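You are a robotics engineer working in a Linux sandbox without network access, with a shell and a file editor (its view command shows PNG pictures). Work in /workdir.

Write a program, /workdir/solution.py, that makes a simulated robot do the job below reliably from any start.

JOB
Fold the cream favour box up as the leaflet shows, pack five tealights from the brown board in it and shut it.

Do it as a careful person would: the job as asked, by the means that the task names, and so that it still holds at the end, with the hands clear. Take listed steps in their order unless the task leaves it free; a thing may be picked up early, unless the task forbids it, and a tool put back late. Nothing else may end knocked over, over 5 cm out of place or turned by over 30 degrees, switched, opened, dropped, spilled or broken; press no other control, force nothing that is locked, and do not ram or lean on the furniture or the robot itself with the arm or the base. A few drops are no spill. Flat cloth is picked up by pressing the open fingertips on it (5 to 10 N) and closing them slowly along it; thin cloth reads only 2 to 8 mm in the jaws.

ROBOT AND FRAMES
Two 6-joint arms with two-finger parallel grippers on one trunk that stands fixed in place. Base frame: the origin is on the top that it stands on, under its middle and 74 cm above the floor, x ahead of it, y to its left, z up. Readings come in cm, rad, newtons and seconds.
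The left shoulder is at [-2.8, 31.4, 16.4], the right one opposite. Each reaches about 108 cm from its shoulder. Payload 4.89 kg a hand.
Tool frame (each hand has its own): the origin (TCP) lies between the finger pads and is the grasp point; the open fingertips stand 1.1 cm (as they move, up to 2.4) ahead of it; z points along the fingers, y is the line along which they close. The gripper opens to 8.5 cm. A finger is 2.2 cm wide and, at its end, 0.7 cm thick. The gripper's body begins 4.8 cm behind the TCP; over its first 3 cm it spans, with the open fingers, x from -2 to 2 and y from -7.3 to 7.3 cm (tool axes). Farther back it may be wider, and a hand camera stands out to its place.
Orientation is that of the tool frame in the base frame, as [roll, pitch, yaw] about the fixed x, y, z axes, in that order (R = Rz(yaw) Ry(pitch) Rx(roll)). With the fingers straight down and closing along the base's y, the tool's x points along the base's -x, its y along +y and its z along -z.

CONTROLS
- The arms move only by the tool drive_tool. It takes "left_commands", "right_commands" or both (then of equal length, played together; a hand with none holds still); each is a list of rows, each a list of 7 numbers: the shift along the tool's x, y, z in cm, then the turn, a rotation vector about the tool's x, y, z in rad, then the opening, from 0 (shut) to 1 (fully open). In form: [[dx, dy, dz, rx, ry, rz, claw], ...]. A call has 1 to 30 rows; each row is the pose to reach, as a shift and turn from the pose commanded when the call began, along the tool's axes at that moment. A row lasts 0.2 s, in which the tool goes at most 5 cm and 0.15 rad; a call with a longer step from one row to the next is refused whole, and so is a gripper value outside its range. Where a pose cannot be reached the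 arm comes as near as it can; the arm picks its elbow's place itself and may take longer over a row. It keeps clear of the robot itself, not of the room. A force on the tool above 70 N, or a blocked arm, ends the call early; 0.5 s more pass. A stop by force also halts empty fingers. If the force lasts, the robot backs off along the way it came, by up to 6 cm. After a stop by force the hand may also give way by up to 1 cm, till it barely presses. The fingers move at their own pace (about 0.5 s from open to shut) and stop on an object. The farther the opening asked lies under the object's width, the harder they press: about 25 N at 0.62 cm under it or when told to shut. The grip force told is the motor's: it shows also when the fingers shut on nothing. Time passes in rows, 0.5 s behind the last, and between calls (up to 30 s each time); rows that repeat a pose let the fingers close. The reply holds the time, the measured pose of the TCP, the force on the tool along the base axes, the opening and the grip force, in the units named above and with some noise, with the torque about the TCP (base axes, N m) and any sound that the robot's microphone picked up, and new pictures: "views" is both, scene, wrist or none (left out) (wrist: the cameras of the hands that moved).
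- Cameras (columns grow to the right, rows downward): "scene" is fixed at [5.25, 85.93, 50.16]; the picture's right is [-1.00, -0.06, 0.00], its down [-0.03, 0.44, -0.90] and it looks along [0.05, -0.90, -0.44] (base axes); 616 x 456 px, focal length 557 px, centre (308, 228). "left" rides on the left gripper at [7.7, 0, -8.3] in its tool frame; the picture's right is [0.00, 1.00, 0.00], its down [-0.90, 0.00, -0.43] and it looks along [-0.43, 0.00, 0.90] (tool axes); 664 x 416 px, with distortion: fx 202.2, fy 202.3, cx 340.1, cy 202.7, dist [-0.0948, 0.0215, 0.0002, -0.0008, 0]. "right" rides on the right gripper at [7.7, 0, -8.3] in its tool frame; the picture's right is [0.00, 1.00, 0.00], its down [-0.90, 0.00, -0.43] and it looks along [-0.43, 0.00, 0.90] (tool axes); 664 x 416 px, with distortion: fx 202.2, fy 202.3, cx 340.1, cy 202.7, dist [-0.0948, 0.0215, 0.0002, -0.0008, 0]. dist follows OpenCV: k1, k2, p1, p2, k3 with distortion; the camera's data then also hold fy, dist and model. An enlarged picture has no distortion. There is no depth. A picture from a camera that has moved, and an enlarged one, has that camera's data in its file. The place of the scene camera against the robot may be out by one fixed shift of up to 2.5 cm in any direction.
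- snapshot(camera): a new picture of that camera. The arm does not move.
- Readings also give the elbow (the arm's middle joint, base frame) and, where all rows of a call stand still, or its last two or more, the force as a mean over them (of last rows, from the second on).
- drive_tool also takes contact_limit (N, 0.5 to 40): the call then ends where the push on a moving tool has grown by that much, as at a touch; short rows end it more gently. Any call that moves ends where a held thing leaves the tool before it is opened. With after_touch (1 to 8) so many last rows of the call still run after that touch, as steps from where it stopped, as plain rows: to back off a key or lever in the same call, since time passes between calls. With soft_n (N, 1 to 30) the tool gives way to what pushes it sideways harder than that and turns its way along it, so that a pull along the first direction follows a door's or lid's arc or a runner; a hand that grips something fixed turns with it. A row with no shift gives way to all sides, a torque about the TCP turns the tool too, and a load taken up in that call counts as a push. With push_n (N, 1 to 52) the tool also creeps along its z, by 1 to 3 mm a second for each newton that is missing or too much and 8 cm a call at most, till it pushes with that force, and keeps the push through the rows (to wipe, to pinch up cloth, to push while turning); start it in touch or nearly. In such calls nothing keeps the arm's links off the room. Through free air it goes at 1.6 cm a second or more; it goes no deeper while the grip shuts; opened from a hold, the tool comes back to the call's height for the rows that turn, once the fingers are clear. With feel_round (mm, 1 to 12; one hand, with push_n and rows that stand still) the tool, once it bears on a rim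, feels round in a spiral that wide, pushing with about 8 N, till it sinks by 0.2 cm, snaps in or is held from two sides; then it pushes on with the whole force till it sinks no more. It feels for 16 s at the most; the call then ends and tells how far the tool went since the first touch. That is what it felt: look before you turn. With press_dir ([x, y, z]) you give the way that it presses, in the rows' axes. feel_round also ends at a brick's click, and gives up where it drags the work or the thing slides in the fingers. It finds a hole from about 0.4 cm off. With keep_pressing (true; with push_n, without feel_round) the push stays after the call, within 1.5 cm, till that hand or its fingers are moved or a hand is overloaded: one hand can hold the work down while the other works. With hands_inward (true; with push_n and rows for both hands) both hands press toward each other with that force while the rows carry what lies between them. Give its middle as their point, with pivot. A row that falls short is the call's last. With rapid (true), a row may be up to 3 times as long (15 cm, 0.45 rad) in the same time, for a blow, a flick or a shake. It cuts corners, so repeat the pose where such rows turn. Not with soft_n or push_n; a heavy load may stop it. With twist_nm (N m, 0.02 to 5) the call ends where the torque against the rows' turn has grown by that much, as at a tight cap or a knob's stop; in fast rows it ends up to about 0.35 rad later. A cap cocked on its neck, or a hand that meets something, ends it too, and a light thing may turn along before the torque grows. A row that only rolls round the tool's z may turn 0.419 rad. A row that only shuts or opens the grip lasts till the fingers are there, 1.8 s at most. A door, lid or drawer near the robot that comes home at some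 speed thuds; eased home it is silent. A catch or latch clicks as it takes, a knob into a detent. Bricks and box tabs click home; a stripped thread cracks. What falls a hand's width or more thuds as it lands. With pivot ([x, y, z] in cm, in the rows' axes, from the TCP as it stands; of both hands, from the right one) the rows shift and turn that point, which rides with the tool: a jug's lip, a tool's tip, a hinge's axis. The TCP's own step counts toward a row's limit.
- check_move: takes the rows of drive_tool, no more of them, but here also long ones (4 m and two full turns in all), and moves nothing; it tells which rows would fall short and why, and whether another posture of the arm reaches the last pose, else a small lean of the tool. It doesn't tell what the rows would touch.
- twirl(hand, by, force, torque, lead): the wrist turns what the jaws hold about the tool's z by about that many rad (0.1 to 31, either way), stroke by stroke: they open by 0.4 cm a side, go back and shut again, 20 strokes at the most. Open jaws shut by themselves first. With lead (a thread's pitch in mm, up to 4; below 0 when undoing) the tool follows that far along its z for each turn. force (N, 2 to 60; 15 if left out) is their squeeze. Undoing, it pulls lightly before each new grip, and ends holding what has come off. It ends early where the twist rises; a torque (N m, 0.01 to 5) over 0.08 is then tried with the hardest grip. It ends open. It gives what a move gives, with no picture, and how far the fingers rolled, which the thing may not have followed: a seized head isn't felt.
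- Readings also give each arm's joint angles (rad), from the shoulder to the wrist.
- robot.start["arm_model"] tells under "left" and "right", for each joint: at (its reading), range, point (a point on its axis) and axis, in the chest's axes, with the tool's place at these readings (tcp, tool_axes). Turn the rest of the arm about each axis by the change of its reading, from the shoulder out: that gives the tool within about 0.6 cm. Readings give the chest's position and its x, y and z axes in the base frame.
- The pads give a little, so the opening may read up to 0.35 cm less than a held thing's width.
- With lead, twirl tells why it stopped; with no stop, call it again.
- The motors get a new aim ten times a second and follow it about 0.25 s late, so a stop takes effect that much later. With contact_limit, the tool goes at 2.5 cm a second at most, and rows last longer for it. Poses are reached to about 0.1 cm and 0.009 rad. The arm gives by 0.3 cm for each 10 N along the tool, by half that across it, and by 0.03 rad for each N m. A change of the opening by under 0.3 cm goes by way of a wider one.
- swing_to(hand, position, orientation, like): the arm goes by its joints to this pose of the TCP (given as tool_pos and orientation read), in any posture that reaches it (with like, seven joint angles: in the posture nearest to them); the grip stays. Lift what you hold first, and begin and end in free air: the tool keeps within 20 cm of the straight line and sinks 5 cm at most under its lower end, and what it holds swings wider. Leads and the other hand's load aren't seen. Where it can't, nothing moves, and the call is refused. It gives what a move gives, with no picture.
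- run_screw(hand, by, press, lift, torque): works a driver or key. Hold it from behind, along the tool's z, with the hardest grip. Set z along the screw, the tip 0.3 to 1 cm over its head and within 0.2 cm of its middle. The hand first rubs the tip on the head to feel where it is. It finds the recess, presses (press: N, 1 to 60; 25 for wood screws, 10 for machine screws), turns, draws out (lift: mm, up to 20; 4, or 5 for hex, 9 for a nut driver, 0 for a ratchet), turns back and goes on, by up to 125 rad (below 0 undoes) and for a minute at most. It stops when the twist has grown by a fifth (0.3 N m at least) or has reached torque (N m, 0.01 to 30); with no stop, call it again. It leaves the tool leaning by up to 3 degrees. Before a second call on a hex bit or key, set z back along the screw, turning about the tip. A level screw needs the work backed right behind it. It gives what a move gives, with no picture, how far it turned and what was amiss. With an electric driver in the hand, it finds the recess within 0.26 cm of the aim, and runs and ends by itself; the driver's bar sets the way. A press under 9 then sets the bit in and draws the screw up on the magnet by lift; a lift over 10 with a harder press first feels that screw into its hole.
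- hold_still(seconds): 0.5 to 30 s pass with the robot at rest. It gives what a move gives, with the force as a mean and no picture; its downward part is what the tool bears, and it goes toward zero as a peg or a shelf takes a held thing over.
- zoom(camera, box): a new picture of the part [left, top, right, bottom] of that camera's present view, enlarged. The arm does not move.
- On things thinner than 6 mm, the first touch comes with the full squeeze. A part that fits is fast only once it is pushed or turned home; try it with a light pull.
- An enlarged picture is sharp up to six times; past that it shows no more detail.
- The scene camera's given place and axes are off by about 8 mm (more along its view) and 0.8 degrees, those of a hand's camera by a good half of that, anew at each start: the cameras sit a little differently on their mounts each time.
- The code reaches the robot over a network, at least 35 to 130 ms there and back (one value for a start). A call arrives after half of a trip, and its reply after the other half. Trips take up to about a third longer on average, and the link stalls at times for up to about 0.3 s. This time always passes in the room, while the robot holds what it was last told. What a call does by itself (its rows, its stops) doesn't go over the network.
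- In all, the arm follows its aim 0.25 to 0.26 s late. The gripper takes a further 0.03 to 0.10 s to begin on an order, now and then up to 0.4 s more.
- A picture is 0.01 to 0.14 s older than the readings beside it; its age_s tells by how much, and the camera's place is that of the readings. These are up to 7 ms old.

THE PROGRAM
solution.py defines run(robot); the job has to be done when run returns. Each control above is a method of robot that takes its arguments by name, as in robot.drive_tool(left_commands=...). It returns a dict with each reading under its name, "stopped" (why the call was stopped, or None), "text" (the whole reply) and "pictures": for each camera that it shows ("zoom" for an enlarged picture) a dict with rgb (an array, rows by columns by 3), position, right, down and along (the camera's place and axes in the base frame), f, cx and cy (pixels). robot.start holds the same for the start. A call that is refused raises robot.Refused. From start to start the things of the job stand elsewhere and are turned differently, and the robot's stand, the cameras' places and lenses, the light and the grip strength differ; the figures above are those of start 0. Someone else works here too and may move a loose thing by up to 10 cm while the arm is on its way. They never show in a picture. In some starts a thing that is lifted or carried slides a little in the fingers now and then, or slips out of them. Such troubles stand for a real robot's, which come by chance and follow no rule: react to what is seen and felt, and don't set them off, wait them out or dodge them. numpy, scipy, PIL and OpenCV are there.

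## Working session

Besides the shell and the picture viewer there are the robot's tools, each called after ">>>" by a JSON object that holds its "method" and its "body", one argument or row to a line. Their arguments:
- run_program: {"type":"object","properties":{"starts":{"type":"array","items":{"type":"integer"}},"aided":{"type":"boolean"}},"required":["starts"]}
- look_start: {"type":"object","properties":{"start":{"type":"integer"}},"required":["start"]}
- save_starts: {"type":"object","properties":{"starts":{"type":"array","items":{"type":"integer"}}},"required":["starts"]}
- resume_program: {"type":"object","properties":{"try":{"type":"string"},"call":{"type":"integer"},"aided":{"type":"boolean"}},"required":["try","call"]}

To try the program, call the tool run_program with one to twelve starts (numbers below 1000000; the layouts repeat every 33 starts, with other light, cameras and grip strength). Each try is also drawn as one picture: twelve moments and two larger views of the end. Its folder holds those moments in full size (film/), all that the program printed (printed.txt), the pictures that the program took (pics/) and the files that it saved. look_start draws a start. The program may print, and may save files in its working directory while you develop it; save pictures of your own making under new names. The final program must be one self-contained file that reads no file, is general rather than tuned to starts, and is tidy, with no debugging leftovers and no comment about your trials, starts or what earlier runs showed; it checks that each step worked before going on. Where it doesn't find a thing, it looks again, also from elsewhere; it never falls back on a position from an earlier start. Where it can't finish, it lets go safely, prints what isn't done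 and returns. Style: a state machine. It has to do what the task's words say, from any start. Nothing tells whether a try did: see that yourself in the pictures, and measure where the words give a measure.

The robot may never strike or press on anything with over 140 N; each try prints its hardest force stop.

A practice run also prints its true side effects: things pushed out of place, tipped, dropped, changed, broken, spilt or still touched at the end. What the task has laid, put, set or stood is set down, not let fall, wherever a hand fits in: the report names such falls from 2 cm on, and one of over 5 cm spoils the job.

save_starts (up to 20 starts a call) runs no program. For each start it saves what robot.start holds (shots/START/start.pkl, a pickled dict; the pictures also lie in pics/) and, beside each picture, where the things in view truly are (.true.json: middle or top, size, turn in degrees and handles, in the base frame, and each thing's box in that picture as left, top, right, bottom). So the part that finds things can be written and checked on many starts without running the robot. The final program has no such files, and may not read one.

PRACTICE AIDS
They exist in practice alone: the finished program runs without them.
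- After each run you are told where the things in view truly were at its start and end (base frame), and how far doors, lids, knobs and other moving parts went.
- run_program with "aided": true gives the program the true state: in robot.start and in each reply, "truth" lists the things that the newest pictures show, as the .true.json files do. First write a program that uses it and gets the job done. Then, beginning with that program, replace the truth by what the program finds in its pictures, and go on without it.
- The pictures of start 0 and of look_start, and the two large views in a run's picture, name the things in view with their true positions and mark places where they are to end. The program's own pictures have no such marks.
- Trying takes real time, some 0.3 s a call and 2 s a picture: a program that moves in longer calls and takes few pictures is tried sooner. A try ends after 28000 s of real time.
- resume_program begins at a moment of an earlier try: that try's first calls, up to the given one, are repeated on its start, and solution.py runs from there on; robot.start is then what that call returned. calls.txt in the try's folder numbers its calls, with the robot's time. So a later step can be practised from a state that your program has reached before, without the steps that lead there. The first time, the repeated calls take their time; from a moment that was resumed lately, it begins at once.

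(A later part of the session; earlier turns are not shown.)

```bash
cd /workdir && cat src/d_plan.py
```

```text
# ---------------------------------------------------------------- planning the folds
# A Mark says where the working fingertip's leading corner is to be, in the box frame.

Mark = namedtuple('Mark', 'point state width normal roll lean', defaults=(0., None, 0., 0.))
HOVER, WALL_HEIGHT = 9, 5.6
ON_WALL = dict(hold=(-7, 7, -6.4, -6.4), on_wall=True)
# How far a panel is bent, and where it then comes to rest.
BENDS = {**dict.fromkeys(SIDES, (161, 90)), **dict.fromkeys(EARS, (150, 87)),
         'left wing': (166, 95), 'right wing': (166, 95), 'flap': (181, 105)}


def shifted_mark(mark, step):
    return mark._replace(point=mark.point + step)


def hovering(mark):
    return mark._replace(point=np.r_[mark.point[:2], max(HOVER, mark.point[2] + 3)])


class Task:
    """Something to do at the box. A stance is a vector of the choices left free, within self.bounds;
    self.start and self.swept are the box's points before and during the work."""

    def clearance(self, room, side, places, stances, floor):
        """The smallest gap that each stance leaves; those under floor need not be exact."""
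        raise NotImplementedError

    def plan(self, room, rng, shift_box):
        """The best (clearance, box place, stance, working side), with the box where it is or moved."""
        span = np.array([14, 16, 50. * bool(standing_sides(room.state))]) * shift_box
        here = room.box[None]
        now, swept = min(.5, room.box_gap(here, self.start)[0]), room.box_gap(here, self.swept)[0] + 1.5

        def score(side, trials, floor):
            places, stances = trials[:, :3], trials[:, 3:]
            if not shift_box:
                return np.minimum(swept, self.clearance(room, side, places, stances, floor))
            gap, cost = room.box_gap(places, self.swept) + 1, .02 * norm((places - here) * [1, 1, .25])
            rows = gap - cost > floor
            if rows.any():
                on_way = [room.box_gap(here + (places[rows] - here) * t, self.start) - now + 2.2 for t in (.33, .67)]
                gap[rows] = least(gap[rows], *on_way, self.clearance(room, side, places[rows], stances[rows], floor))
            return gap - cost

        found = []
        for side in (1, -1) if room.box[1] > 0 else (-1, 1):
            value, best = search(lambda trials, floor: score(side, trials, floor),
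                                 np.r_[room.box - span, self.bounds[0]], np.r_[room.box + span, self.bounds[1]],
                                 2.3, rng, *((3000, 22) if shift_box else (1200, 12)))
            found.append((value, best[:3], best[3:], side))
            if value > 2.2:
                break
        return max(found, key=lambda result: result[0])


class Fold(Task):
    """A two-handed fold. Its stance: where along the edge the finger works, its lean outward and
    sideways, its roll; where the other hand presses, its lean and roll."""

    def __init__(self, name, out, marks, along=(0, 0), hold=(-6.5, 6.5, -4.5, 4.5), lean=(-10, -2),
                 rolls=(90, 270), offset=5., on_wall=False, guided=()):
        self.name, self.out, self.across = name, out, np.cross(Z, out)
        self.marks, self.held = marks + [mark for mark, _ in guided], len(marks)
        self.guides = [point for _, point in guided]
        self.rolls, self.offset, self.on_wall = np.array(rolls, float), offset, on_wall
        self.bounds = np.array([along, lean, (-25, 25), (0, len(rolls) - .001), hold[:2], hold[2:],
                                (-.6, .6), (-.6, -.2 if on_wall else .6), (-180, 180)], float).T
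        shapes = [box_points(mark.state) for mark in self.marks]
        self.start, self.swept = shapes[0], thinned(np.concatenate(shapes))
        self.shapes = [raised(shape) for shape in shapes]
        self.swept_held = thinned(np.concatenate(self.shapes[:self.held]))
        if on_wall:
            self.swept_held = np.r_[self.swept_held[self.swept_held[:, 2] > 6.5], [-50 * Z]]

    def work(self, stance, mark):
        """The working hand's pose. As it rolls for a pinch, it also comes upright."""
        tilt = np.tan(np.radians(stance[..., 1:3] * [1 - mark.roll / 90, 1] + [mark.lean, 0]))
        roll = self.rolls[stance[..., 3].astype(int)] + mark.roll * np.sign(stance[..., 3] - 2)
        R = frame(-Z - tilt @ [self.out, self.across], rot_z(roll) @ self.out)
        corners = TIP_CORNERS @ np.swapaxes(R, -1, -2)
        if mark.normal is None:
            lead = np.take_along_axis(corners, (corners @ (self.out + Z)).argmin(-1)[..., None, None], -2)[..., 0, :]
            lead = lead - mark.width / 2 * R[..., 1] * np.sign(R[..., 1] @ self.out)[..., None]
        else:
            reach = (corners @ mark.normal).max(-1) + np.maximum(0, -2 * R[..., 2] @ mark.normal)
            lead = reach[..., None] * mark.normal
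        return tip_at(mark.point - lead + stance[..., :1] * abs(self.across), R, mark.width)

    @staticmethod
    def other_tip(stance, toward):
        """The other hand's axes, and its fingertip's corner that leads in a direction."""
        R = frame(-vec(stance[..., 6], stance[..., 7], 1), rot_z(stance[..., 8]) @ Y)
        corners = TIP_CORNERS @ np.swapaxes(R, -1, -2)
        return R, np.take_along_axis(corners, (corners @ toward).argmax(-1)[..., None, None], -2)[..., 0, :]

    def hold(self, stance, height=0.):
        """The other hand's pose as it presses on flat card, or with its lowest corner on the front wall."""
        R, lowest = self.other_tip(stance, -Z)
        point = vec(stance[..., 4], stance[..., 5], (WALL_HEIGHT if self.on_wall else CARD) + height)
        return tip_at(point - lowest * [0, self.on_wall, 1], R, 0.)

    def guide(self, stance, point):
        """The other hand's pose as it pushes the lid's flap inward."""
        R, lead = self.other_tip(stance, Y - .2 * Z)
        return tip_at(point + stance[..., 4:5] * X - lead * [0, 1, 1], R, 0.)

    @staticmethod
    def reach(room, side, places, pose, shape, last):
        """An arm's spheres at a pose, the room round them, and its last joint's angle."""
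        q, usable = inverse(side, pose_at(places, pose))
        spheres = forward(side, q, pose.w + 0 * q[:, 0])[1]
        card = gaps(to_local(places, spheres[:, HAND:last]), RADII[HAND:last], shape, 0)
        gap = least(room.arm_gap(spheres), room.light_gap(spheres), 2 * card if last is None else card + 2)
        return spheres, np.where(usable, gap, -20), q[:, 5]

    def clearance(self, room, side, places, stances, floor):
        lean = norm(stances[:, 6:8])
        cost = .15 * lean ** 2 + 1e-4 * stances[:, 2] ** 2
        line = (self.marks[0].point + stances[:, :1] * abs(self.across)) @ self.across
        rows = np.arange(len(places))
        holder, gap, _ = self.reach(room, -side, places, self.hold(stances), self.swept_held, None)
        gap = least(gap, 2.5, 9 - 10 * lean, 2 + self.offset - abs(stances[:, 4:6] @ self.across[:2] - line))
        for pose in (self.hold(stances), self.work(stances, self.marks[0]))[:2 if self.marks[0].point[2] < 1 else 1]:
            gap = np.minimum(gap, room.table_gap(pose_at(places, pose).p) - .5)
        rolls = np.zeros(len(rows))
        for i, (mark, shape) in enumerate(zip(self.marks, self.shapes)):
            rows = rows[gap[rows] - cost[rows] > floor]
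            if len(rows):
                worker, free, roll = self.reach(room, side, places[rows], self.work(stances[rows], mark), shape, TIPS)
                free, rolls[rows] = np.where(i * abs(roll - rolls[rows]) > i * 3.2, -20, free), roll
                if i >= self.held:
                    holder[rows], room_left, _ = self.reach(
                        room, -side, places[rows], self.guide(stances[rows], self.guides[i - self.held]), shape, TIPS)
                    free = np.minimum(free, room_left)
                gap[rows] = least(gap[rows], free, arm_gap(worker, holder[rows]))
        return gap - cost


class Edge:
    """Marks for a finger that works at the free edge of a panel. Under upright the edge rests against
    the finger's side, past upright the fingertip bears on the panel's outer face."""

    def __init__(self, name, state):
        self.name, self.state, self.panel = name, state, PANELS[name]

    def bent(self, angle, wall):
        if self.name == 'inner wall':
            return {**self.state, 'front wall': wall, 'wall top': angle * .55, 'inner wall': angle * .45}
        if self.name == 'lid':
            return {**self.state, 'back wall': wall, 'lid': angle}
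        state = {**self.state, self.name: angle}
        if self.name.endswith('side') and angle > 135:
            state.update({ear: 2 * (135 - angle) for ear in PANELS if PANELS[ear].parent == self.name})
        return state

    def __call__(self, angle, wall=0., overlap=1.1, push=0.):
        state, panel = self.bent(angle, wall), self.panel
        past = angle + wall > 90
        point = folded(self.name, panel.hinge + (panel.length - overlap * past) * panel.out, state)
        if not past:
            point[2] = max(point[2] - overlap, .1 if angle and overlap > .5 else -.1)
        return Mark(point - push * panel.out, state)


def flap_fold(name, state):
    edge, now, top = Edge(name, state), state.get(name, 0), BENDS[name][0]
    marks = [edge(now, push=-1), edge(60), edge(110), edge(top), hovering(edge(now, push=-1)), hovering(edge(75, push=-1))]
    along = (18.7, 20.7) if name.endswith('wing') else (-5, 5)
    hold = (-6.5, 6.5, -4.5, 4.5) if name.endswith('side') else (-6, 6, 13.5, 22)
    return Fold(name, edge.panel.out, marks, along, hold)


class PinchFold(Fold):
    """The fingers hold a standing panel from above, at a point of the blank, and turn with it."""

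    def __init__(self, name, panel, point, up, state, angles, **options):
        self.panel, self.point, self.up, self.state = panel, point + CARD / 2 * Z, up, state
        self.now, self.top, self.rest = angles
        marks = [self.mark(self.now, 2.5), *(self.mark(angle) for angle in np.linspace(self.now, self.top, 5)[1:]),
                 hovering(self.mark(self.now, 2.5)), hovering(self.mark(self.rest, 2.5))]
        super().__init__(name, up, marks, lean=(0, 0), rolls=(0, 180), offset=30, **options)

    def bent(self, angle):
        return {**self.state, self.name: angle}

    def mark(self, angle, width=0.):
        state = self.bent(angle)
        point, higher, beside = folded(self.panel, [self.point, self.point + self.up, self.point + Z], state)
        return Mark(point, state, width, frame(point - higher, beside - point))

    def work(self, stance, mark):
        lean = frame(vec(sind(stance[..., 2]), 0, cosd(stance[..., 2])), Y)
        R = mark.normal @ lean @ rot_z(self.rolls[stance[..., 3].astype(int)])
        return tip_at(mark.point, R, CARD)._replace(w=mark.width)


class EarFold(PinchFold):
    """Held like this, an ear does not push its side over."""

    def __init__(self, name, state):
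        self.name, self.side = name, PANELS[name].parent
        up = PANELS[self.side].out
        hold = (-6.5, 6.5, -4.5, 10) if 'front' in name else (-6.5, 6.5, -10, 4.5)
        super().__init__(name, name, 11.7 * up + 10.3 * PANELS[name].out, up, state,
                         (state.get(name, 0), *BENDS[name]), hold=hold)

    def bent(self, angle):
        return {**super().bent(angle), self.side: np.interp(angle - self.now, (0, 30), (self.state[self.side], 89))}


class BackFold(PinchFold):
    """Lifts the lid by a wing. That breaks the back wall's crease, which a push on the lid would not."""

    def __init__(self, wing, state):
        self.name, up = 'back wall', PANELS[wing].out
        super().__init__(self.name, wing, 10.3 * up + 19.6 * Y, up, state, (state.get(self.name, 0), 62, 30), **ON_WALL)


def crease_mark(state, *angles):
    """Shut fingers on the inner wall, so near its crease that the narrow wall top bends instead."""
    state = {**state, **dict(zip(FRONT, angles))}
    return Mark(folded('inner wall', PANELS['inner wall'].hinge - .7 * Y, state), state, roll=90)


def pinch_mark(state, y, z, width, lean=0.):
    """The inner finger's pad at (y, z), the outer one beyond the front wall."""
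    return Mark(vec(0, y + .65, z), {**state, 'front wall': 90, 'wall top': 90, 'inner wall': 45}, width,
                roll=90, lean=lean)


def front_angles(state):
    return state.get('front wall', 0), state.get('wall top', 0) + state.get('inner wall', 0)


def front_fold(state):
    edge, (wall, bend) = Edge('inner wall', state), front_angles(state)
    first, behind = edge(bend, wall, push=-1), crease_mark(state, 20, 10, 5)
    marks = [first, edge(70), edge(70, 40), edge(70, 86), hovering(first)] if wall < 30 else []
    marks += [hovering(behind)._replace(roll=45), hovering(behind), behind, crease_mark(state, 90, 90, 28),
              pinch_mark(state, -4.2, 6.7, 6.5, 21), pinch_mark(state, -5.8, 1, 1), hovering(pinch_mark(state, -5, 0, 3))]
    return Fold('inner wall', -Y, marks, (-2, 2), (-6.5, 6.5, 1.5, 5), (-8, -1), (90, 270, 90, 270), 6)


def lid_mark(state, lid, flap=None):
    """The finger on the closing lid; it leans away to leave room at the flap."""
    share = np.clip((lid - 15) / 25, 0, 1)
    return Edge('lid', {**state, 'flap': flap or state['flap']})(lid, 91, 1.9 + .7 * share)._replace(lean=22 * share)


def flap_point(lid, flap, distance=3.):
    return folded('flap', PANELS['flap'].hinge + distance * Y, {'back wall': 90, 'lid': lid, 'flap': flap})


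def lid_fold(state):
    edge, lid, wall = Edge('lid', state), state.get('lid', 0), state.get('back wall', 0)
    first = edge(lid, wall, 3.5, -2)
    marks = [first, edge(lid, (wall + 90) / 2, 2.5), edge(max(lid, 12), 90, 1.9), lid_mark(state, 42), hovering(first)]
    guided = [(lid_mark(state, 56), flap_point(56, 45)), (lid_mark(state, 56, 108), flap_point(56, 108)),
              (lid_mark(state, 74, 110), flap_point(74, 110, 2.1)), (lid_mark(state, 90, 90), vec(0, -11, 10)),
              (hovering(lid_mark(state, 90, 90)), vec(0, -11, 10))]
    return Fold('lid', Y, marks, (-2, 2), (-5, 5, -6.4, -6.4), offset=11, on_wall=True, guided=guided)
```

```bash
cd /workdir && cat src/e_fold.py
```

```text
# ---------------------------------------------------------------- folding

def rolled_over(pose):
    return pose._replace(R=pose.R * [-1, -1, 1])


class Folder:
    """Carries out the folds."""

    def __init__(self, rig, eyes):
        self.rig, self.room, self.eyes = rig, rig.room, eyes
        self.fold = self.stance = self.worker = self.holder = None

    def box_grips(self, heading):
        """Ways to take hold of the box, as poses from above down to the hold: a pinch on a raised
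        side, or two fingertips pressed on the flat base."""
        state = self.room.state
        sides = standing_sides(state)
        for lean in (0, -15, 15):
            for name in sides:
                out = PANELS[name].out
                R = rot(X, lean) @ rot(Y, out[0] * (90 - state[name]) * .7) @ frame(-Z, X)
                grip = tip_at(folded(name, 11.3 * out + CARD / 2 * Z, state), R, 0.)
                ready = grip._replace(w=3.)
                yield lean, [shifted(ready, 7 * Z), shifted(ready, 3 * Z), ready, grip]
            if not sides:
                across = unit(np.cross(Z, heading + .01 * X))
                R = rot(across, lean) @ frame(-Z, across)
                yield lean, [tip_at((z + 1.1 * abs(sind(lean))) * Z, R, 5.) for z in (HOVER, 1.5, .5, -.3)]

    def shift_plan(self, goal):
        """The best (clearance, arm, poses) for taking the box to a place."""
        start, options = self.room.box, []
        places = np.linspace(start, goal, int(abs((goal - start) / [1, 1, 3]).max()) + 2)
        for lean, grip in self.box_grips(to_local(start, goal[None] * [1, 1, 0])[0]):
            for poses in (grip, [rolled_over(pose) for pose in grip]):
                path = ([pose_at(start, pose) for pose in poses] + [pose_at(place, poses[-1]) for place in places]
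                        + [pose_at(goal, pose) for pose in poses[::-1]])
                options += [(min(3, self.rig.path_gap(arm, path)) - .01 * abs(lean), arm, path) for arm in self.rig.arms]
        return max(options, key=lambda option: option[0])

    def shift_box(self, goal):
        """Move the box to a place, or part of the way if no hand can follow it so far."""
        rig = self.rig
        for share in (1, .65, .35):
            value, arm, path = self.shift_plan(self.room.box + share * (goal - self.room.box))
            DEV.log(' shift', arm.name, share, round(value, 1), self.room.box, '->', goal)  #DEV
            if value > .3:
                break
        else:
            return
        rig.make_way(arm, path)
        rig.travel(arm, path[0])
        self.eyes.confirm_box([arm], .6)
        if rig.play({arm: path[1:3]}, contact_limit=12):
            raise Trouble('something is under the hand')
        rig.play({arm: path[3:4]}, .4, wait=3)
        rig.play({arm: path[4:-3]})
        rig.play({arm: path[-3:-2]}, wait=3)
        rig.play({arm: path[-2:]})
        self.eyes.view_box(arm)

    def make_room(self, make_tasks):
        """Plan one of some tasks, moving the box if there is no room for any: (task, stance, working arm)."""
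        rig, room = self.rig, self.room
        for attempt in range(6):
            tasks, values = make_tasks(room.state), []
            for task in tasks:
                value, _, stance, side = task.plan(room, rig.rng, False)
                DEV.log(' plan', task.name, round(value, 1), side, stance)  #DEV
                if value > 1.3 - .25 * attempt:
                    return task, stance, rig.arms[side > 0]
                values.append(value)
            for i in np.argsort(values)[::-1]:
                value, place, _, _ = tasks[i].plan(room, rig.rng, True)
                DEV.log(' plan moved', tasks[i].name, round(value, 1), place)  #DEV
                if value > max(max(values) + .3, 1.4 - .25 * attempt):
                    self.shift_box(place)
                    break
        raise Trouble('there is no room to work')

    def take_stance(self, make_folds):
        """Press the card down and bring the working hand over the start of a fold."""
        rig, room = self.rig, self.room
        fold, stance, _ = self.fold, self.stance, self.worker = self.make_room(make_folds)
        holder = self.holder = rig.other(self.worker)
        down = [pose_at(room.box, fold.hold(stance, height)) for height in (HOVER, 3, -.7)]
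        rig.make_way(holder, down)
        rig.travel(holder, down[0])
        self.eyes.confirm_box([holder], .3 if fold.on_wall else .8)
        rig.play({holder: down[1:2]})
        touched = rig.play({holder: down[2:]}, wait=1, contact_limit=4) or holder.force[2] > 4
        if not touched or holder.pose.p[2] > down[2].p[2] + 1.5:
            raise Trouble('the card is not at the expected height')
        DEV.log(' touch', holder.pose.p[2] - down[2].p[2] - .7, holder.force)  #DEV
        holder.holding = True
        for _ in range(2):
            sink = np.clip(((30 if fold.on_wall else 35) - holder.force[2]) / STIFFNESS, -.3, .8)
            rig.play({holder: [shifted(holder.aim, -sink * Z)]}, .4, wait=1)
        rig.travel(self.worker, self.poses([hovering(fold.marks[0])])[0])
        self.eyes.confirm_box(rig.arms, 1.2)

    def poses(self, marks, offset=0.):
        return [pose_at(self.room.box, self.fold.work(self.stance, mark._replace(point=mark.point + offset)))
                for mark in marks]

    def follow(self, marks, offset=0., **options):
        """Take the working finger through marks. Returns the force on it in the box's axes."""
        self.rig.play({self.worker: self.poses(marks, offset)}, **options)
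        return self.worker.force @ rot_z(self.room.box[2])

    def let_go(self):
        holder = self.holder
        steps = [.7 * Z, 1.4 * Z, HOVER * Z]
        if self.fold.on_wall:
            steps = to_world(self.room.box * Z, np.array([[0, 0, .7], [0, 0, 1.1], [0, -3, 1.3], [0, -4.5, 5]]))
        holder.holding = False
        self.rig.play({holder: [shifted(holder.aim, step) for step in steps]})

    def press_edge(self, mark, offset, force):
        """Press the finger against a panel's edge. Returns the offset from the marks that gives this force."""
        out = self.fold.out
        for _ in range(4):
            push = self.follow([mark], offset, step=.6, wait=1) @ out
            DEV.say(self, 'preload')  #DEV
            offset = offset + out * (push - force) / STIFFNESS
            if push > 4:
                return offset
        raise Trouble('the edge is not where it was seen')

    def lift_edge(self, edge, first_top):
        """Raise a flat panel's edge: press against it, carry it up by friction, and grip lower."""
        low = edge(0, overlap=.1, push=-.9)
        felt = self.follow([shifted_mark(low, 1.5 * Z), shifted_mark(low, .4 * Z), low], wait=1)
        offset = self.press_edge(edge(0, overlap=.1, push=.45), np.clip(felt[2] - 3, -4, 10) / STIFFNESS * Z, 16)
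        angles = [a for a in (0, 0, 3, 7, 12, 17, 22, 28, 34, 41, 48) if a <= first_top]
        self.follow([edge(a, overlap=.1, push=.45) for a in angles], offset, wait=1)
        DEV.say(self, 'stroke 1')  #DEV
        overlap = .55 + .11 * edge.panel.length
        self.follow([edge(a, overlap=.1, push=-.8) for a in (first_top - 5, 22)] + [edge(12, 0, overlap, -1)], offset)
        offset = self.press_edge(edge(12, 0, overlap, .3), offset, 10)
        self.follow([edge(a, 0, overlap, .3) for a in (12, 17, 23, 29, 36, 43, 50)], offset)
        DEV.say(self, 'stroke 2')  #DEV

    def catch_edge(self, edge, angle, wall=0.):
        """Set the finger under the edge of a panel that already stands up."""
        self.follow([shifted_mark(edge(angle, wall, push=-1.2), 2 * Z), edge(angle, wall, push=-1.2), edge(angle, wall)])

    def fold_flap(self, names):
        self.take_stance(lambda state: [flap_fold(name, state) for name in names])
        name = self.fold.name
        top, rest = BENDS[name]
        edge, now = Edge(name, self.room.state), self.room.state.get(name, 0)
        if now < 20:
            self.lift_edge(edge, 34)
        else:
            self.catch_edge(edge, min(now - 5, 75))
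        self.follow([edge(a) for a in np.linspace(np.clip(now, 55, 80), top, 14)], wait=1)
        self.rig.call('hold_still', seconds=9)
        DEV.say(self, 'over')  #DEV
        away = edge(rest - 15, push=-1)
        self.follow([edge(a) for a in np.linspace(top, rest, 7)] + [away, hovering(away)])
        self.room.state = {**edge.bent(min(top, 155), 0), name: rest}
        self.let_go()

    def pinch_fold(self, make_folds):
        self.take_stance(make_folds)
        fold = self.fold
        self.follow([shifted_mark(fold.mark(fold.now, 2.5), 3 * Z), fold.mark(fold.now, 2.5)])
        self.follow([fold.mark(fold.now)], wait=3)
        DEV.say(self, 'gripped')  #DEV
        self.follow([fold.mark(angle) for angle in np.linspace(fold.now, fold.top, 20)], wait=1)
        self.rig.call('hold_still', seconds=8)
        DEV.say(self, 'ear over' if 'ear' in fold.name else 'lifted back')  #DEV
        self.follow([fold.mark(angle) for angle in np.linspace(fold.top, fold.rest, 9)])
        loose = fold.mark(fold.rest, 2.5)
        self.follow([loose], wait=2)
        self.follow([shifted_mark(loose, -3 * loose.normal[:, 2]), shifted_mark(hovering(loose), -3 * loose.normal[:, 2])])
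        self.room.state = fold.bent(fold.rest)
        self.let_go()

    def turn_ear(self, names):
        self.pinch_fold(lambda state: [EarFold(name, state) for name in names])

    def raise_back(self):
        self.pinch_fold(lambda state: [BackFold(wing, state) for wing in LID_FLAPS[:2]])

    def fold_front(self):
        self.take_stance(lambda state: [front_fold(state)])
        state = self.room.state
        if state.get('front wall', 0) < 30:
            self.raise_front(state)
            self.roll_over(state, 42, 22, 18)
        else:
            self.roll_over(state, *(state[name] for name in FRONT))
        self.tuck_tabs(state)
        self.room.state = {**state, **dict.fromkeys(FRONT + SIDES + EARS[:2], 90)}
        self.let_go()

    def raise_front(self, state):
        edge, (wall, bend) = Edge('inner wall', state), front_angles(state)
        if wall + bend < 15:
            self.lift_edge(edge, 48)
        else:
            self.catch_edge(edge, bend - 5, wall)
        self.follow([edge(a, wall) for a in (56, 63, 70)] + [edge(70, a) for a in np.linspace(wall, 86, 11)], wait=15)
        DEV.say(self, 'up')  #DEV
        self.follow([edge(*angles) for angles in ((58, 80), (48, 70), (38, 58), (28, 45), (20, 33), (12, 25))])
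        behind = hovering(crease_mark(state, 20, 10, 5))
        self.follow([behind._replace(roll=roll, width=0.) for roll in range(0, 91, 15)])

    def roll_over(self, state, wall, top, inner):
        """Push the front wall upright and bend its top square; bent less, it would keep the tabs out of
        their slots. The fingers stay shut meanwhile, as a single one would curl. Then, while the inner
        finger keeps the wall up, the outer one comes down behind it."""
        behind = crease_mark(state, 20, 10, 5)
        rising = np.linspace([wall - 10, top, inner], [91, max(top, 35), max(inner, 28)], 7)
        self.follow([hovering(behind), behind] + [crease_mark(state, *angles) for angles in rising]
                    + [crease_mark(state, 92, angle, 28) for angle in (55, 75)], wait=1)
        DEV.say(self, 'crease')  #DEV
        for wait in (1, 8):
            self.follow([pinch_mark(state, -5.95, 6.05, 0.)], step=.4, wait=2)
            DEV.say(self, 'relax')  #DEV
            self.follow([pinch_mark(state, -5.9, 4.5, 0.)], step=.4, wait=wait)
            DEV.say(self, 'flat')  #DEV
        self.follow([pinch_mark(state, y, z, 0.) for y, z in (
            (-5.85, 5.1), (-5.7, 5.5), (-5.3, 5.75), (-4.8, 6.1), (-4.2, 6.45))])
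        DEV.say(self, 'slid')  #DEV
        self.follow([pinch_mark(state, -4.2, 6.45, width) for width in np.linspace(.9, 6.5, 7)]
                    + [pinch_mark(state, -4.2, 6.7, 6.5, 21)])
        DEV.say(self, 'open')  #DEV
        self.follow([pinch_mark(state, *mark) for mark in (
            (-3.9, 6.7, 6.1, 21), (-3.6, 6.7, 5.7, 21), (-3.1, 6.65, 5.1, 22), (-2.65, 6.5, 4.55, 22))], wait=2)
        DEV.say(self, 'upright')  #DEV
        self.follow([pinch_mark(state, -2.6, *mark) for mark in ((5.8, 4.4, 16), (5.1, 4.26, 8), (4.4, 4.22, 0))])
        DEV.say(self, 'catch')  #DEV

    def tuck_tabs(self, state):
        """Pinch the two walls together low down, where the fingers have most leverage, then press the tabs home."""
        def pinch(*points):
            self.follow([pinch_mark(state, y, z, y + 6.86) for y, z in points], wait=1)

        self.rig.sounds = ''
        pinch((-2.6, 4.3), (-2.85, 3.4), (-3.25, 2.5), (-3.7, 1.8))
        for attempt in range(3):
            for _ in range(3):
                pinch((-4.2, 1.35))
                DEV.say(self, 'low')  #DEV
                pinch((-4.7, 1.3), (-5.3, 1.45), (-5.9, 1.6))
                self.follow([pinch_mark(state, -6.38, 1.7, 0.)], wait=3)
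                DEV.say(self, 'shut')  #DEV
                if self.worker.pose.w < 1.15:
                    break
            else:
                raise Trouble('the inner wall does not come down')
            self.follow([pinch_mark(state, -6.05, z, .65) for z in (1.6, 1.3, 1 - .2 * attempt)], wait=2)
            DEV.say(self, 'down')  #DEV
            self.follow([pinch_mark(state, -5, 1.2, 2.7)], wait=2)
            DEV.say(self, 'loose')  #DEV
            self.follow([pinch_mark(state, -5, 7.5, 2.7)])
            if 'click' in self.rig.sounds:
                break
            self.follow([pinch_mark(state, -6.2, 7.5, 0.)], wait=2)
            self.follow([pinch_mark(state, -6.2, z, 0.) for z in (6.2, 5.7, 5.3, 5, 4.6 - .2 * attempt)], wait=2)
            DEV.say(self, 'home')  #DEV
            self.follow([pinch_mark(state, -6.2, z, 0.) for z in (6, 7.5)])
            if 'click' in self.rig.sounds:
                break
            self.follow([pinch_mark(state, -4.2, 7.5, 4.)], wait=2)
            self.follow([pinch_mark(state, -4.2, z, 3.4) for z in (4, 2)])
        else:
            raise Trouble('the tabs did not click home')
        self.follow([hovering(pinch_mark(state, -5, 7.5, 0.))])

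    def shut_lid(self):
        """The back wall comes up first, so that the wings pass over the ears. The other hand then bends
        the flap in past the front wall; its spring against that wall is what keeps the lid shut."""
        self.take_stance(lambda state: [lid_fold(state)])
        state, rig, helper = self.room.state, self.rig, self.holder
        edge, start = Edge('lid', state), (state.get('lid', 0), state.get('back wall', 0), 3.5)

        def guide(*points):
            return [pose_at(self.room.box, self.fold.guide(self.stance, point)) for point in points]

        self.follow([edge(*start, -2), edge(*start)])
        upright = max(start[0], 12), 92, 1.9
        self.follow([edge(*mark) for mark in np.linspace(start, upright, 6)[1:]]
                    + [lid_mark(state, angle) for angle in np.linspace(upright[0], 44, 7)[1:]], step=1.2)
        rig.call('hold_still', seconds=9)
        DEV.say(self, 'lid 44')  #DEV
        helper.holding = False
        rig.play({helper: [shifted(helper.aim, rise * Z) for rise in (.6, 1, 1.4)]}, wait=1)
        rig.play({helper: guide(vec(0, -9.5, 6.5), vec(0, -9.5, 11.5))})
        DEV.say(self, 'lid free')  #DEV
        rig.play({self.worker: self.poses([lid_mark(state, angle) for angle in (48, 52, 56)])}, contact_limit=12)
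        DEV.say(self, 'lid 56')  #DEV
        rig.play({helper: guide(*(flap_point(56, angle) for angle in np.linspace(min(state['flap'] - 10, 90), 108, 6)))}, wait=1)
        DEV.say(self, 'lid bent')  #DEV
        for angle, distance in ((62, 3), (68, 2.8), (74, 2.1)):
            rig.play({self.worker: self.poses([lid_mark(state, angle)]), helper: guide(flap_point(angle, 110, distance))}, contact_limit=12)
            DEV.say(self, f'lid guided {angle}')  #DEV
        rig.play({helper: guide(vec(0, -7.5, 7), vec(0, -11, 10))})
        DEV.say(self, 'lid alone')  #DEV
        for angle in (82, 88, 91):
            rig.play({self.worker: self.poses([lid_mark(state, angle)])}, contact_limit=12)
            DEV.say(self, f'lid {angle}')  #DEV
        DEV.lid(self, lid_mark(state, 90))  #DEV
        self.follow([hovering(lid_mark(state, 90))])
```

```bash
cd /workdir && cat src/f_pack.py src/x1.py src/y_truth.py src/z_dev.py; cat tools/dry.py; cat tools/pl.py
```

```text
# ---------------------------------------------------------------- packing
# A tealight is lowered where there is room and slid to its place: (the way the fingers close, path).

SPOTS = [(0, [(5.2, 0)]), (90, [(0, 1.5), (1.5, 3.6), (2.7, 3.6)]), (90, [(-2.6, .5), (-2.8, 3.6), (-2, 3.6)]),
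         (0, [(-5.8, .1), (-5.2, .1)]), (90, [(0, -2.5)])]
GRIP_DEPTH, CARRY_HEIGHT = 1.2, 7.2


def light_grip(foot, yaw, lean, width=0.):
    """The pose that holds a tealight standing at foot."""
    R = rot_z(yaw) @ frame(vec(sind(lean), 0, -cosd(lean)), Y)
    return tip_at(foot + (LIGHT_HEIGHT - GRIP_DEPTH) * Z, R, 2 * LIGHT_RADIUS)._replace(w=width)


class Placing(Task):
    """One tealight's way into the box. Its stance: which tealight, the hand's roll as it takes it,
    its lean, and which way round it stands in the box."""

    def __init__(self, room, spot):
        self.name, (self.yaw, self.path) = 'tealight', spot
        self.feet = room.lights - LIGHT_HEIGHT / 2 * Z
        self.bounds = np.array([(0, len(self.feet) - .001), (-180, 180), (-20, 20), (0, 1.999)]).T
        self.start = self.swept = box_points(room.state)

    def take(self, stance, height=0., width=6.5):
        return light_grip(self.feet[stance[..., 0].astype(int)] + height * Z, stance[..., 1], stance[..., 2], width)

    def put(self, stance, point, height=CARD, width=0.):
        return light_grip(vec(*point, height), self.yaw + 180 * stance[..., 3].astype(int), stance[..., 2], width)

    def clearance(self, room, side, places, stances, floor):
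        def arm(pose):
            q, usable = inverse(side, pose)
            spheres = forward(side, q, pose.w + 0 * q[:, 0])[1]
            return q, spheres, np.where(usable, room.arm_gap(spheres), -20)

        taking, spheres, gap = arm(self.take(stances))
        gap = np.minimum(gap, arm_gap(spheres, forward(-side, np.array([1.5, -.12, .7, .58, 1.57, 0]))[1]))
        neighbours = np.array([np.r_[np.delete(room.lights, i, 0), [-50 * Z]] for i in range(len(self.feet))])
        hand, radii = spheres[:, HAND:], RADII[HAND:]
        gap = least(gap, 2.5, arm(self.take(stances, 14))[2], gaps(to_local(places, hand), radii, raised(self.start), 0) + 1.5,
                    gaps(hand, radii, neighbours[stances[:, 0].astype(int)], 2.1) + 2)
        for point, height in ((self.path[-1], CARD), (self.path[0], CARD), (self.path[0], CARRY_HEIGHT)):
            putting, _, free = arm(pose_at(places, self.put(stances, point, height, 5.)))
            gap = np.minimum(gap, free)
        return gap - .03 * abs(stances[:, 2]) - .03 * abs(taking - putting)[:, 5]


class Packer:
    """Carries tealights into the box."""

    def __init__(self, folder):
        self.folder, self.rig, self.room, self.eyes = folder, folder.rig, folder.room, folder.eyes

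    def carry(self, arm, goal):
        """Straight and level if that way is free."""
        start, turn = arm.aim, turn_between(arm.aim.R, goal.R)
        line = [Pose(start.p + (goal.p - start.p) * t, start.R @ Rotation.from_rotvec(turn * t).as_matrix(), 0.)
                for t in np.linspace(0, 1, 16)]
        spheres = self.rig.spheres_at(arm, line)[0]
        if min(self.rig.path_gap(arm, line), arm_gap(spheres, self.rig.other(arm).spheres()).min()) > 1:
            self.rig.play({arm: [goal]}, 3.)
        else:
            DEV.log(' carry by route')  #DEV
            self.rig.travel(arm, goal)

    def pack_one(self, spot):
        rig, room = self.rig, self.room
        task, stance, arm = self.folder.make_room(lambda state: [Placing(room, spot)])
        index = int(stance[0])

        def put(*arguments):
            return pose_at(room.box, task.put(stance, *arguments))

        rig.make_way(arm, [task.take(stance), task.take(stance, 14), put(task.path[0]), put(task.path[0], 14)])
        rig.travel(arm, task.take(stance, 12))
        task.feet[index] = self.eyes.find_light(arm, index) - LIGHT_HEIGHT / 2 * Z
        rig.play({arm: [task.take(stance, 2.5)]})
        if rig.play({arm: [task.take(stance)]}, contact_limit=6):
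            raise Trouble('a finger met something')
        rig.play({arm: [task.take(stance, width=0.)]}, wait=3)
        rig.lost_hold = False
        rig.play({arm: [task.take(stance, 1, 0.), task.take(stance, CARRY_HEIGHT - task.feet[index, 2], 0.)]}, 2.5)
        DEV.log(' lifted', arm.pose.w, arm.force, rig.lost_hold)  #DEV
        self.carry(arm, put(task.path[0], CARRY_HEIGHT))
        DEV.log(' carried', arm.pose.w, arm.force, rig.lost_hold)  #DEV
        touched = rig.play({arm: [put(task.path[0], CARD - .1)]}, contact_limit=4)
        DEV.log(' down', touched, arm.pose.p[2] - put(task.path[0]).p[2], arm.pose.w, arm.force)  #DEV
        floor = CARD + arm.pose.p[2] - put(task.path[0]).p[2] + .05
        rig.play({arm: [put(point, floor + .12) for point in task.path] + [put(task.path[-1], floor)]}, 1., wait=1)
        DEV.log(' slid', arm.pose.w, arm.force)  #DEV
        width = 2 * LIGHT_RADIUS + .6
        rig.play({arm: [put(task.path[-1], floor, width)]}, wait=3)
        DEV.log(' open', arm.pose.w, arm.force)  #DEV
        rig.play({arm: [put(task.path[-1], floor + rise, width) for rise in (1.2, 3, 10)]})
        room.lights = np.delete(room.lights, index, 0)


def attempt(f,*a):
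    for k in range(2):
        try: DEV.log('==',f.__name__,*a); f(*a); F.eyes.view_box(F.worker); return
        except Trouble as e:
            DEV.log('TROUBLE',e)
            for arm in F.rig.arms: arm.holding=False
            F.worker and F.rig.play({F.worker:[F.worker.aim._replace(w=F.worker.aim.w and min(8.5,F.worker.pose.w+1))]},wait=3)
            F.rig.play({arm:[shifted(arm.aim,max(0,14-arm.aim.p[2])*Z)] for arm in F.rig.arms}); F.eyes.view_box()
    raise SystemExit
def run(robot):
    global F
    rig=Rig(robot,Room()); eyes=TruthEyes(rig); F=Folder(rig,eyes); P=Packer(F); room=rig.room
    eyes.survey(); variant(); eyes.view_box()
    def group(f,names):
        tried=[]
        for k in range(len(names)):
            left=[n for n in names if room.state.get(n,0)<(62 if n in SIDES else 72)]
            left=[n for n in left if n not in tried]
            if left: attempt(f,left); tried.append(F.fold.name)
    group(F.fold_flap,SIDES); group(F.turn_ear,EARS)
    if min(room.state.get(n,0) for n in EARS[:2])<60: return
    for k in range(2):
        if room.state.get('front wall',0)<80: attempt(F.fold_front)
    if room.state['inner wall']+room.state['wall top']<165: return
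    group(F.fold_flap,LID_FLAPS)
    for spot in SPOTS: attempt(P.pack_one,spot); DEV.log(to_local(room.box,np.array([t['centre'] for t in DEV.tl])).round(1).tolist())
    attempt(F.raise_back)
    for k in range(2):
        attempt(F.shut_lid); rig.call('hold_still',seconds=20); eyes.view_box()
        if room.state['lid']>75: break
LAYOUTS=np.array([[14.0, 17.5, -170.0, 9.6, -24.2, -87.0, 40.6, -1.9, -105.0], [18.1, 16.4, 149.0, 16.6, -21.3, 82.0, 47.1, 3.3, -95.0], [16.7, 24.6, 165.0, 10.7, -19.5, 87.0, 43.8, 15.7, -104.0], [11.7, 27.3, -168.0, 18.3, -21.1, -26.0, 46.7, 14.0, -90.0], [8.2, 21.5, -172.0, 12.4, -22.2, 168.0, 43.1, 7.0, -104.0], [18.2, 28.0, 15.0, 19.7, -13.2, -154.0, 47.9, 0.7, -86.0], [8.2, 20.1, -144.0, 20.4, -20.7, -105.0, 43.5, 14.6, -88.0], [11.5, 26.2, -160.0, 20.1, -12.4, 87.0, 48.8, 12.1, -85.0], [9.5, 24.8, -178.0, 16.7, -19.7, 1.0, 41.9, 22.4, -86.0], [6.8, 22.3, 156.0, 11.8, -22.0, -176.0, 41.9, 6.5, -79.0], [8.7, 18.5, 156.0, 14.0, -20.1, -100.0, 42.3, 15.3, -97.0], [13.4, 22.5, 3.0, 15.9, -22.6, -110.0, 47.9, 2.0, -90.0], [9.2, 20.9, 158.0, 21.4, -24.2, -75.0, 42.7, 15.6, -99.0], [10.6, 17.2, 156.0, 16.3, -21.3, -93.0, 45.1, 1.5, -85.0], [17.9, -19.0, -3.0, 15.1, 20.6, 79.0, -18.0, -12.0, 90.0], [9.0, 24.0, 156.0, 14.8, -17.7, -9.0, 46.3, 10.9, -75.0], [9.1, -20.8, 6.0, 14.0, 22.0, 88.0, -18.0, -12.0, 90.0], [20.5, 19.9, 19.0, 20.2, -13.4, 25.0, 47.2, 11.7, -88.0], [12.3, 22.2, -142.0, 24.1, -18.4, -1.0, 48.3, 4.6, -100.0], [14.2, -20.1, 18.0, 11.2, 20.2, 82.0, -18.0, -12.0, 90.0], [16.8, -26.0, -17.0, 18.3, 20.0, -82.0, -18.0, -12.0, 90.0], [6.4, -24.0, -33.0, 9.2, 23.7, -69.0, -18.0, -12.0, 90.0], [5.4, 20.5, -155.0, 12.5, -18.9, -76.0, 39.2, 14.3, -90.0], [17.6, 26.2, 159.0, 17.4, -20.1, 61.0, 47.4, 3.9, -93.0], [14.9, 22.2, -179.0, 15.0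, -17.2, -84.0, 43.4, -2.6, -96.0], [18.0, 27.5, -8.0, 11.3, -16.9, 88.0, 48.3, -0.5, -93.0], [14.2, 23.2, -170.0, 11.6, -15.5, 87.0, 45.1, 9.7, -85.0], [8.3, 22.3, 160.0, 20.4, -18.5, -96.0, 42.4, 20.6, -96.0], [3.8, 21.4, 143.0, 8.8, -23.7, -82.0, 37.1, 18.4, -85.0], [16.7, -26.5, 169.0, 7.6, 24.9, 87.0, -18.0, -12.0, 90.0], [9.4, 27.0, -7.0, 15.1, -25.0, -103.0, 37.7, 10.3, -97.0], [11.7, 22.5, 171.0, 11.3, -18.3, -90.0, 40.0, -3.4, -98.0], [8.5, 21.2, 155.0, 20.8, -16.9, -11.0, 49.4, 9.2, -94.0]]).reshape(-1,3,3)
class TruthEyes(Eyes):
    def shoot(s,tag,arms,**more):
        pics={}; seen={}; tl=[]
        for a in arms:
            r=s.rig.call('snapshot',camera=getattr(a,'name',a)); pics.update(r['pictures']); seen.update(DEV.seen); tl+=[t for t in DEV.tl if t['centre'] not in [u['centre'] for u in tl]]
        DEV.seen=seen; DEV.tl=tl; DEV.keep(tag,dict(pictures=pics),s.rig,state=dict(s.room.state),box=s.room.box,**more)
    def survey(s):
        rig,room=s.rig,s.room
        DEV.called('start',rig.robot.start); DEV.keep('start',rig.robot.start,rig)
        for a in rig.arms:
            if abs(a.pose.p[1])>66:
                foot=FOOT*[1,a.side,1]; d=(a.pose.p-foot)*[1,1,0]; rig.play({a:[shifted(a.aim,-d*(1-34/norm(d)))]})
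        rig.play({a:[Pose(np.r_[a.aim.p[:2],44],a.aim.R,0.)] for a in rig.arms})
        for a in sorted(rig.arms,key=lambda a:-a.side*a.pose.p[1]): rig.travel(a,Pose(vec(22,-18*a.side,46),frame(-Z,Y),0.))
        s.shoot('survey',[*rig.arms,'scene'])
        DEV.layout=norm(LAYOUTS[:,0]-DEV.place('box')).argmin(); _,room.board,room.leaflet=LAYOUTS[DEV.layout]
        room.table=(-35,25) if room.leaflet[0]<0 else (-4,60)
        room.lights=np.array([t['centre'] for t in DEV.tl]); room.box=DEV.place('box'); DEV.log('survey',room.box,room.board,room.leaflet,len(room.lights))
    def view_box(s,fav=None):
        room=s.room; a=s.go_look(to_world(room.box,np.array([[0,3.,0]]))[0],room.box[2]+np.array([0,180,20,-20,160,200]),(24,29,34),fav)
        s.shoot('view',[a]); room.box=DEV.place('box'); room.state={**room.state,**DEV.ang()}
        if 'lid' in DEV.seen and 'back wall' not in DEV.seen:
            w=np.arange(0,91.); l=room.state['lid']; c=to_local(room.box,np.array([DEV.seen['lid']['centre']]))[0]
            room.state['back wall']=w[np.hypot(6.66+5.28*cosd(w)+6.15*cosd(w+l)-c[1],.15+5.28*sind(w)+6.15*sind(w+l)-c[2]).argmin()]; DEV.log('  back wall',room.state['back wall'])
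        DEV.log(f'[{DEV.n}] t={DEV.t} view',a.name,room.box,DEV.changes())
    def confirm_box(s,arms,tol):
        s.shoot('confirm',arms)
        if 'box' in DEV.seen:
            p=DEV.place('box'); d=norm((p-s.room.box)*[1,1,.2]); s.room.box=p
            if d>tol: DEV.log('MOVED',p,d); raise Trouble('the box has moved')
    def find_light(s,arm,i):
        s.shoot('light',[arm]); c=np.array([t['centre'] for t in DEV.tl]); c=c[norm(c-s.room.lights[i]).argmin()]
        if norm(c-s.room.lights[i])>.5: DEV.log('LIGHT MOVED',c,s.room.lights[i])
        return c
def say(f,tag):
    a=f.worker; force=a.force@rot_z(f.room.box[2]); n=DEV.n; ex=DEV.extra(dict(text=DEV.text))
    if tag[:3]=='lid': f.eyes.shoot(tag,f.rig.arms)
    elif DEV.verbose(tag): f.rig.call('snapshot',camera=a.name)
    DEV.log(f'  [{n}]',tag,'f',np.round([force@f.fold.out,force@f.fold.across,force[2]],1),'w',a.pose.w,'z',round(a.pose.p[2]+tip_length(a.pose.w)*a.pose.R[2,2],2),'hf',(f.holder.force@rot_z(f.room.box[2]))[1:] if tag[:3]=='lid' else f.holder.force[2],DEV.changes(),ex)
DEV.say=say; DEV.verbose=lambda tag:tag not in('preload','stroke 1','rest','stroke 2','gripped','ear 50','ear over','over','bent')

def resumed(robot,layout,make_fold,stance,worker,state={}):
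    global F
    rig=Rig(robot,Room()); room=rig.room; eyes=TruthEyes(rig); F=Folder(rig,eyes); _,room.board,room.leaflet=LAYOUTS[layout]; room.table=(-35,25) if room.leaflet[0]<0 else (-4,60)
    eyes.shoot('resume',rig.arms); room.box=DEV.place('box'); room.state={**DEV.ang(),**state}
    if make_fold:
        F.fold,F.stance,F.worker=make_fold(room.state),np.array(stance),rig.arms[worker]; F.holder=rig.other(F.worker); F.holder.holding=True
        F.holder.aim=shifted(F.holder.aim._replace(w=0.),-F.holder.force/STIFFNESS*[.5,.5,1])
    return F
import pickle, time
np.set_printoptions(precision=2, suppress=True, linewidth=200)
class Dev:
    def __init__(s): s.f=open('log.txt','a'); s.n=0; s.truth={}; s.seen={}; s.tl=[]; s.t=0; s.k=0; s.last={}
    def log(s,*a): print(*a,file=s.f,flush=True)
    def extra(s,r):
        keys=('head pan','stops so far','time','left_','right_','chest','left joints','right joints','stopped in row')
        return ' | '.join(l for l in r['text'].split('\n') if not l.startswith(keys))[:200]
    def called(s,name,r):
        s.n+=1; s.t=r.get('time',s.t); s.text=r['text']
        if name=='drive_tool' and not r['stopped'] and s.extra(r): s.log('   note:',s.extra(r))
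        if r.get('truth') is not None and r.get('pictures'):
            s.seen={t['name'].replace('cream favour ','').replace('box ','').replace('lid wing','wing').replace('lid flap','flap').replace('tuck flap','flap'):t for t in r['truth']}; s.truth.update(s.seen)
            s.tl=[t for t in r['truth'] if t['name']=='tealight']
    def ang(s): return {k:t['now'] for k,t in s.seen.items() if 'now' in t}
    def place(s,n): t=s.truth[n]; return np.array([*t['centre'][:2],t['yaw']],float)
    def changes(s):
        a=s.ang(); c={k:v for k,v in a.items() if abs(v-s.last.get(k,0))>1.5}; s.last.update(c); return ' '.join(f'{k}={v}' for k,v in c.items())
    def keep(s,tag,reply,rig,**more):
        s.k+=1; pickle.dump(dict(tag=tag,pictures=reply['pictures'],truth=s.truth,seen=list(s.seen),tl=s.tl,q=[a.q for a in rig.arms],poses=[tuple(a.pose) for a in rig.arms],**more),open(f'v{s.k:03d}.pkl','wb'))
DEV=Dev()
"""Kinematic dry run of the whole sequence with perfect perception: dry.py starts..."""
import sys,os,pickle,time,json
os.environ['OMP_NUM_THREADS']='1'
sys.path.insert(0,'/workdir/tools'); os.chdir('/workdir')
LAY=pickle.load(open('tmp/layouts.pkl','rb'))
src=open(os.environ.get('SOL','solution.py')).read().replace("open('log.txt','a')","open('/workdir/tmp/dry%d.txt','w')"%os.getpid()); exec(src)
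class Fake:
    class Refused(Exception): pass
    def __init__(s,n):
        s.start=pickle.load(open(f'shots/{n}/start.pkl','rb')); s.r={k:v for k,v in s.start.items() if k!='pictures'}; s.r['text']='heard: click'; s.t=0; s.worst=9; s.bad=0
        s.P={h:Arm(h,s.start).pose for h in('left','right')}
    def drive_tool(s,views=None,contact_limit=None,**k):
        stop=None; Sp={}
        for h,side in(('left',-1),('right',1)):
            rows=k.get(h+'_commands'); p0=s.P[h]
            if not rows: continue
            prev=p0; ps=[]
            for r in rows:
                P=Pose(p0.p+p0.R@r[:3],p0.R@Rotation.from_rotvec(r[3:6]).as_matrix(),r[6]*8.5)
                assert norm(P.p-prev.p)<=5.001 and norm(turn_between(P.R,prev.R))<=.1501 and 0<=r[6]<=1,(r,len(rows)); prev=P; ps.append(P)
            if contact_limit==4 and s.folder.holder is not None and h==s.folder.holder.name and s.mode=='fold': P=shifted(P,.65*Z); stop='as much as was asked'
            q,ok=inverse(side,Pose(*map(np.array,zip(*ps))))
            q0=inverse(side,p0)[0]; jump=abs(np.diff(np.r_[[q0],q],axis=0)).max(); other='left' if side==1 else 'right'
            S=forward(side,q,np.array([x.w for x in ps]))[1]; g=arm_gap(S,forward(-side,inverse(-side,s.P[other])[0],0.)[1]).min(); rg=s.folder.room.arm_gap(S).min()
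            if not ok.all() or jump>.5 or g<.3 or (rg<0 and s.t>8): s.bad+=1; DEV.log('!!!',h,'ok',ok.all(),'jump',round(jump,2),'gap',round(g,1),'room',round(rg,1),'qmin',q.min(0),'qmax',q.max(0))
            s.P[h]=P; s.t+=.2*len(rows); q=inverse(side,P)[0]
            s.r.update({h+'_tool_pos':P.p,h+'_orientation':Rotation.from_matrix(P.R).as_euler('xyz'),h+'_gripper_width':P.w if s.mode!='pack' or P.w>0 else 4.1,h+'_joint angles':np.insert(q,2,0),h+'_ft_force':[0,0,35 if P.p[2]<9 else 0]})
        s.t+=.6; return {**s.r,'stopped':stop,'time':s.t}
    def hold_still(s,seconds): s.t+=seconds; return {**s.r,'stopped':None,'time':s.t}
    def snapshot(s,camera): return {**s.r,'stopped':None,'time':s.t,'pictures':{}}
class DryEyes(Eyes):
    def view_box(s,fav=None):
        room=s.room; s.go_look(to_world(room.box,np.array([[0,3.,0]]))[0],room.box[2]+np.array([0,180,20,-20,160,200]),(24,29,34),fav)
    def confirm_box(s,*a): pass
    def find_light(s,arm,i): return s.room.lights[i]
DEV.say=DEV.tuck=DEV.lid=lambda *a:0
follow=Folder.follow
def f2(self,*a,**k): follow(self,*a,**k); return self.fold.out*15+3*Z
Folder.follow=f2
sb=Folder.shift_box
def sb2(self,goal):
    v=self.eyes.view_box; self.eyes.view_box=lambda a:(setattr(self.room,'box',goal),v(a)); self.moves+=1
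    try: sb(self,goal)
    finally: self.eyes.view_box=v
Folder.shift_box=sb2
mr=Folder.make_room
for n in map(int,sys.argv[1:]):
    l=LAY[n%33]; fk=Fake(n); room=Room(); rig=Rig(fk,room); eyes=DryEyes(rig); F=fk.folder=Folder(rig,eyes); P=Packer(F); F.moves=0; fk.mode='fold'; t=time.time(); out=[]
    DEV.log('#### start',n)
    try:
        for a in rig.arms:
            if abs(a.pose.p[1])>66:
                foot=FOOT*[1,a.side,1]; d=(a.pose.p-foot)*[1,1,0]; rig.play({a:[shifted(a.aim,-d*(1-34/norm(d)))]})
        rig.play({a:[Pose(np.r_[a.aim.p[:2],44],a.aim.R,0.)] for a in rig.arms})
        room.table=(-35,25) if l['lf'][0][0]<0 else (-4,60)
        room.box,room.board,room.leaflet=(np.array([*l[k][0][:2],l[k][1]],float) for k in('box','board','lf')); room.lights=np.array([[*p[:2],1.9] for p in l['tl']])
        steps=[(F.fold_flap,SIDES)]*2+[(getattr(F,os.environ.get('EAR','turn_ear')),EARS)]*4+[(F.fold_front,)]+[(F.fold_flap,LID_FLAPS)]*3+[(P.pack_one,k) for k in SPOTS]+[(F.raise_back,),(F.shut_lid,)]
        eyes.view_box()
        for f,*a in steps:
            if a and type(a[0])==list: a=[[k for k in a[0] if room.state.get(k,0)<60]]
            DEV.log('==',f.__name__,*a); fk.mode='pack' if f==P.pack_one else 'fold'; m=F.moves; f(*a); eyes.view_box(F.worker); out.append(str(F.moves-m))
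    except Trouble as e: out.append(f'TROUBLE {f.__name__} {a} {e}')
    print(n,''.join(out),'bad',fk.bad,'sim',round(fk.t),'cpu',round(time.time()-t),flush=True)
print('log','/workdir/tmp/dry%d.txt'%os.getpid())
"""helpers for perception work"""
import sys,pickle,glob,os,re,time
os.environ['OMP_NUM_THREADS']='1'
sys.path.insert(0,'/workdir/tools')
from mont import mont
exec(open('/workdir/src/a_geom.py').read())
np.set_printoptions(precision=2,suppress=True,linewidth=200)
LAY=pickle.load(open('/workdir/tmp/layouts.pkl','rb'))
def layout(n):
    l=LAY[n%33]; return [np.array([*l[k][0][:2],l[k][1]],float) for k in('box','board','lf')]
def load(f): return pickle.load(open(f,'rb'))
def tplace(v,n='box'): t=v['truth'][n]; return np.array([*t['centre'][:2],t['yaw']],float)
def tstate(v): return {k:t['now'] for k,t in v['truth'].items() if 'now' in t}
exec(open('/workdir/src/c_see.py').read())
class FA:
    def __init__(s,name): s.name=name; s.side=1 if name=='right' else -1; s.white=None; s.camera_error=np.zeros(6)
def mkviews(v,arms):
    S=[forward(sd,np.array(q),p[2])[1] for sd,q,p in zip((-1,1),v['q'],v['poses'])]; out=[]
    for k,p in v['pictures'].items():
        if k=='scene': continue
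        i=int(k=='right')
        out.append(View(p,arms[k],np.r_[S[i][:HAND],S[1-i],MAST],np.r_[RADII[:HAND],RADII,MAST_RADII]*.7))
    return out
def draw(M,view,place,state,scale=2.5,box=(150,0,530,260)):
    im=cv2.resize((view.picture['rgb']*(.6+.4*view.layers['seen'][...,None])).astype('u1'),None,fx=scale,fy=scale,interpolation=cv2.INTER_CUBIC)
    owner,hinge,local,at,across,st=M.edges(view,place,state,2)
    for a,s,h in zip(at,st.max(1),hinge): cv2.circle(im,tuple(int(x) for x in ((a+.5)*scale-.5)*4),6 if h==0 else 4,(0,200,0) if s>.5 else (255,0,0),-1,cv2.LINE_AA,2)
    return im[int(box[1]*scale):int(box[3]*scale),int(box[0]*scale):int(box[2]*scale)]
def calarms(d):
    arms={k:FA(k) for k in('left','right')}
    for k,a in arms.items(): a.camera_error,a.white=load('/workdir/tmp/camcal.pkl')[d][k]
    return arms
```

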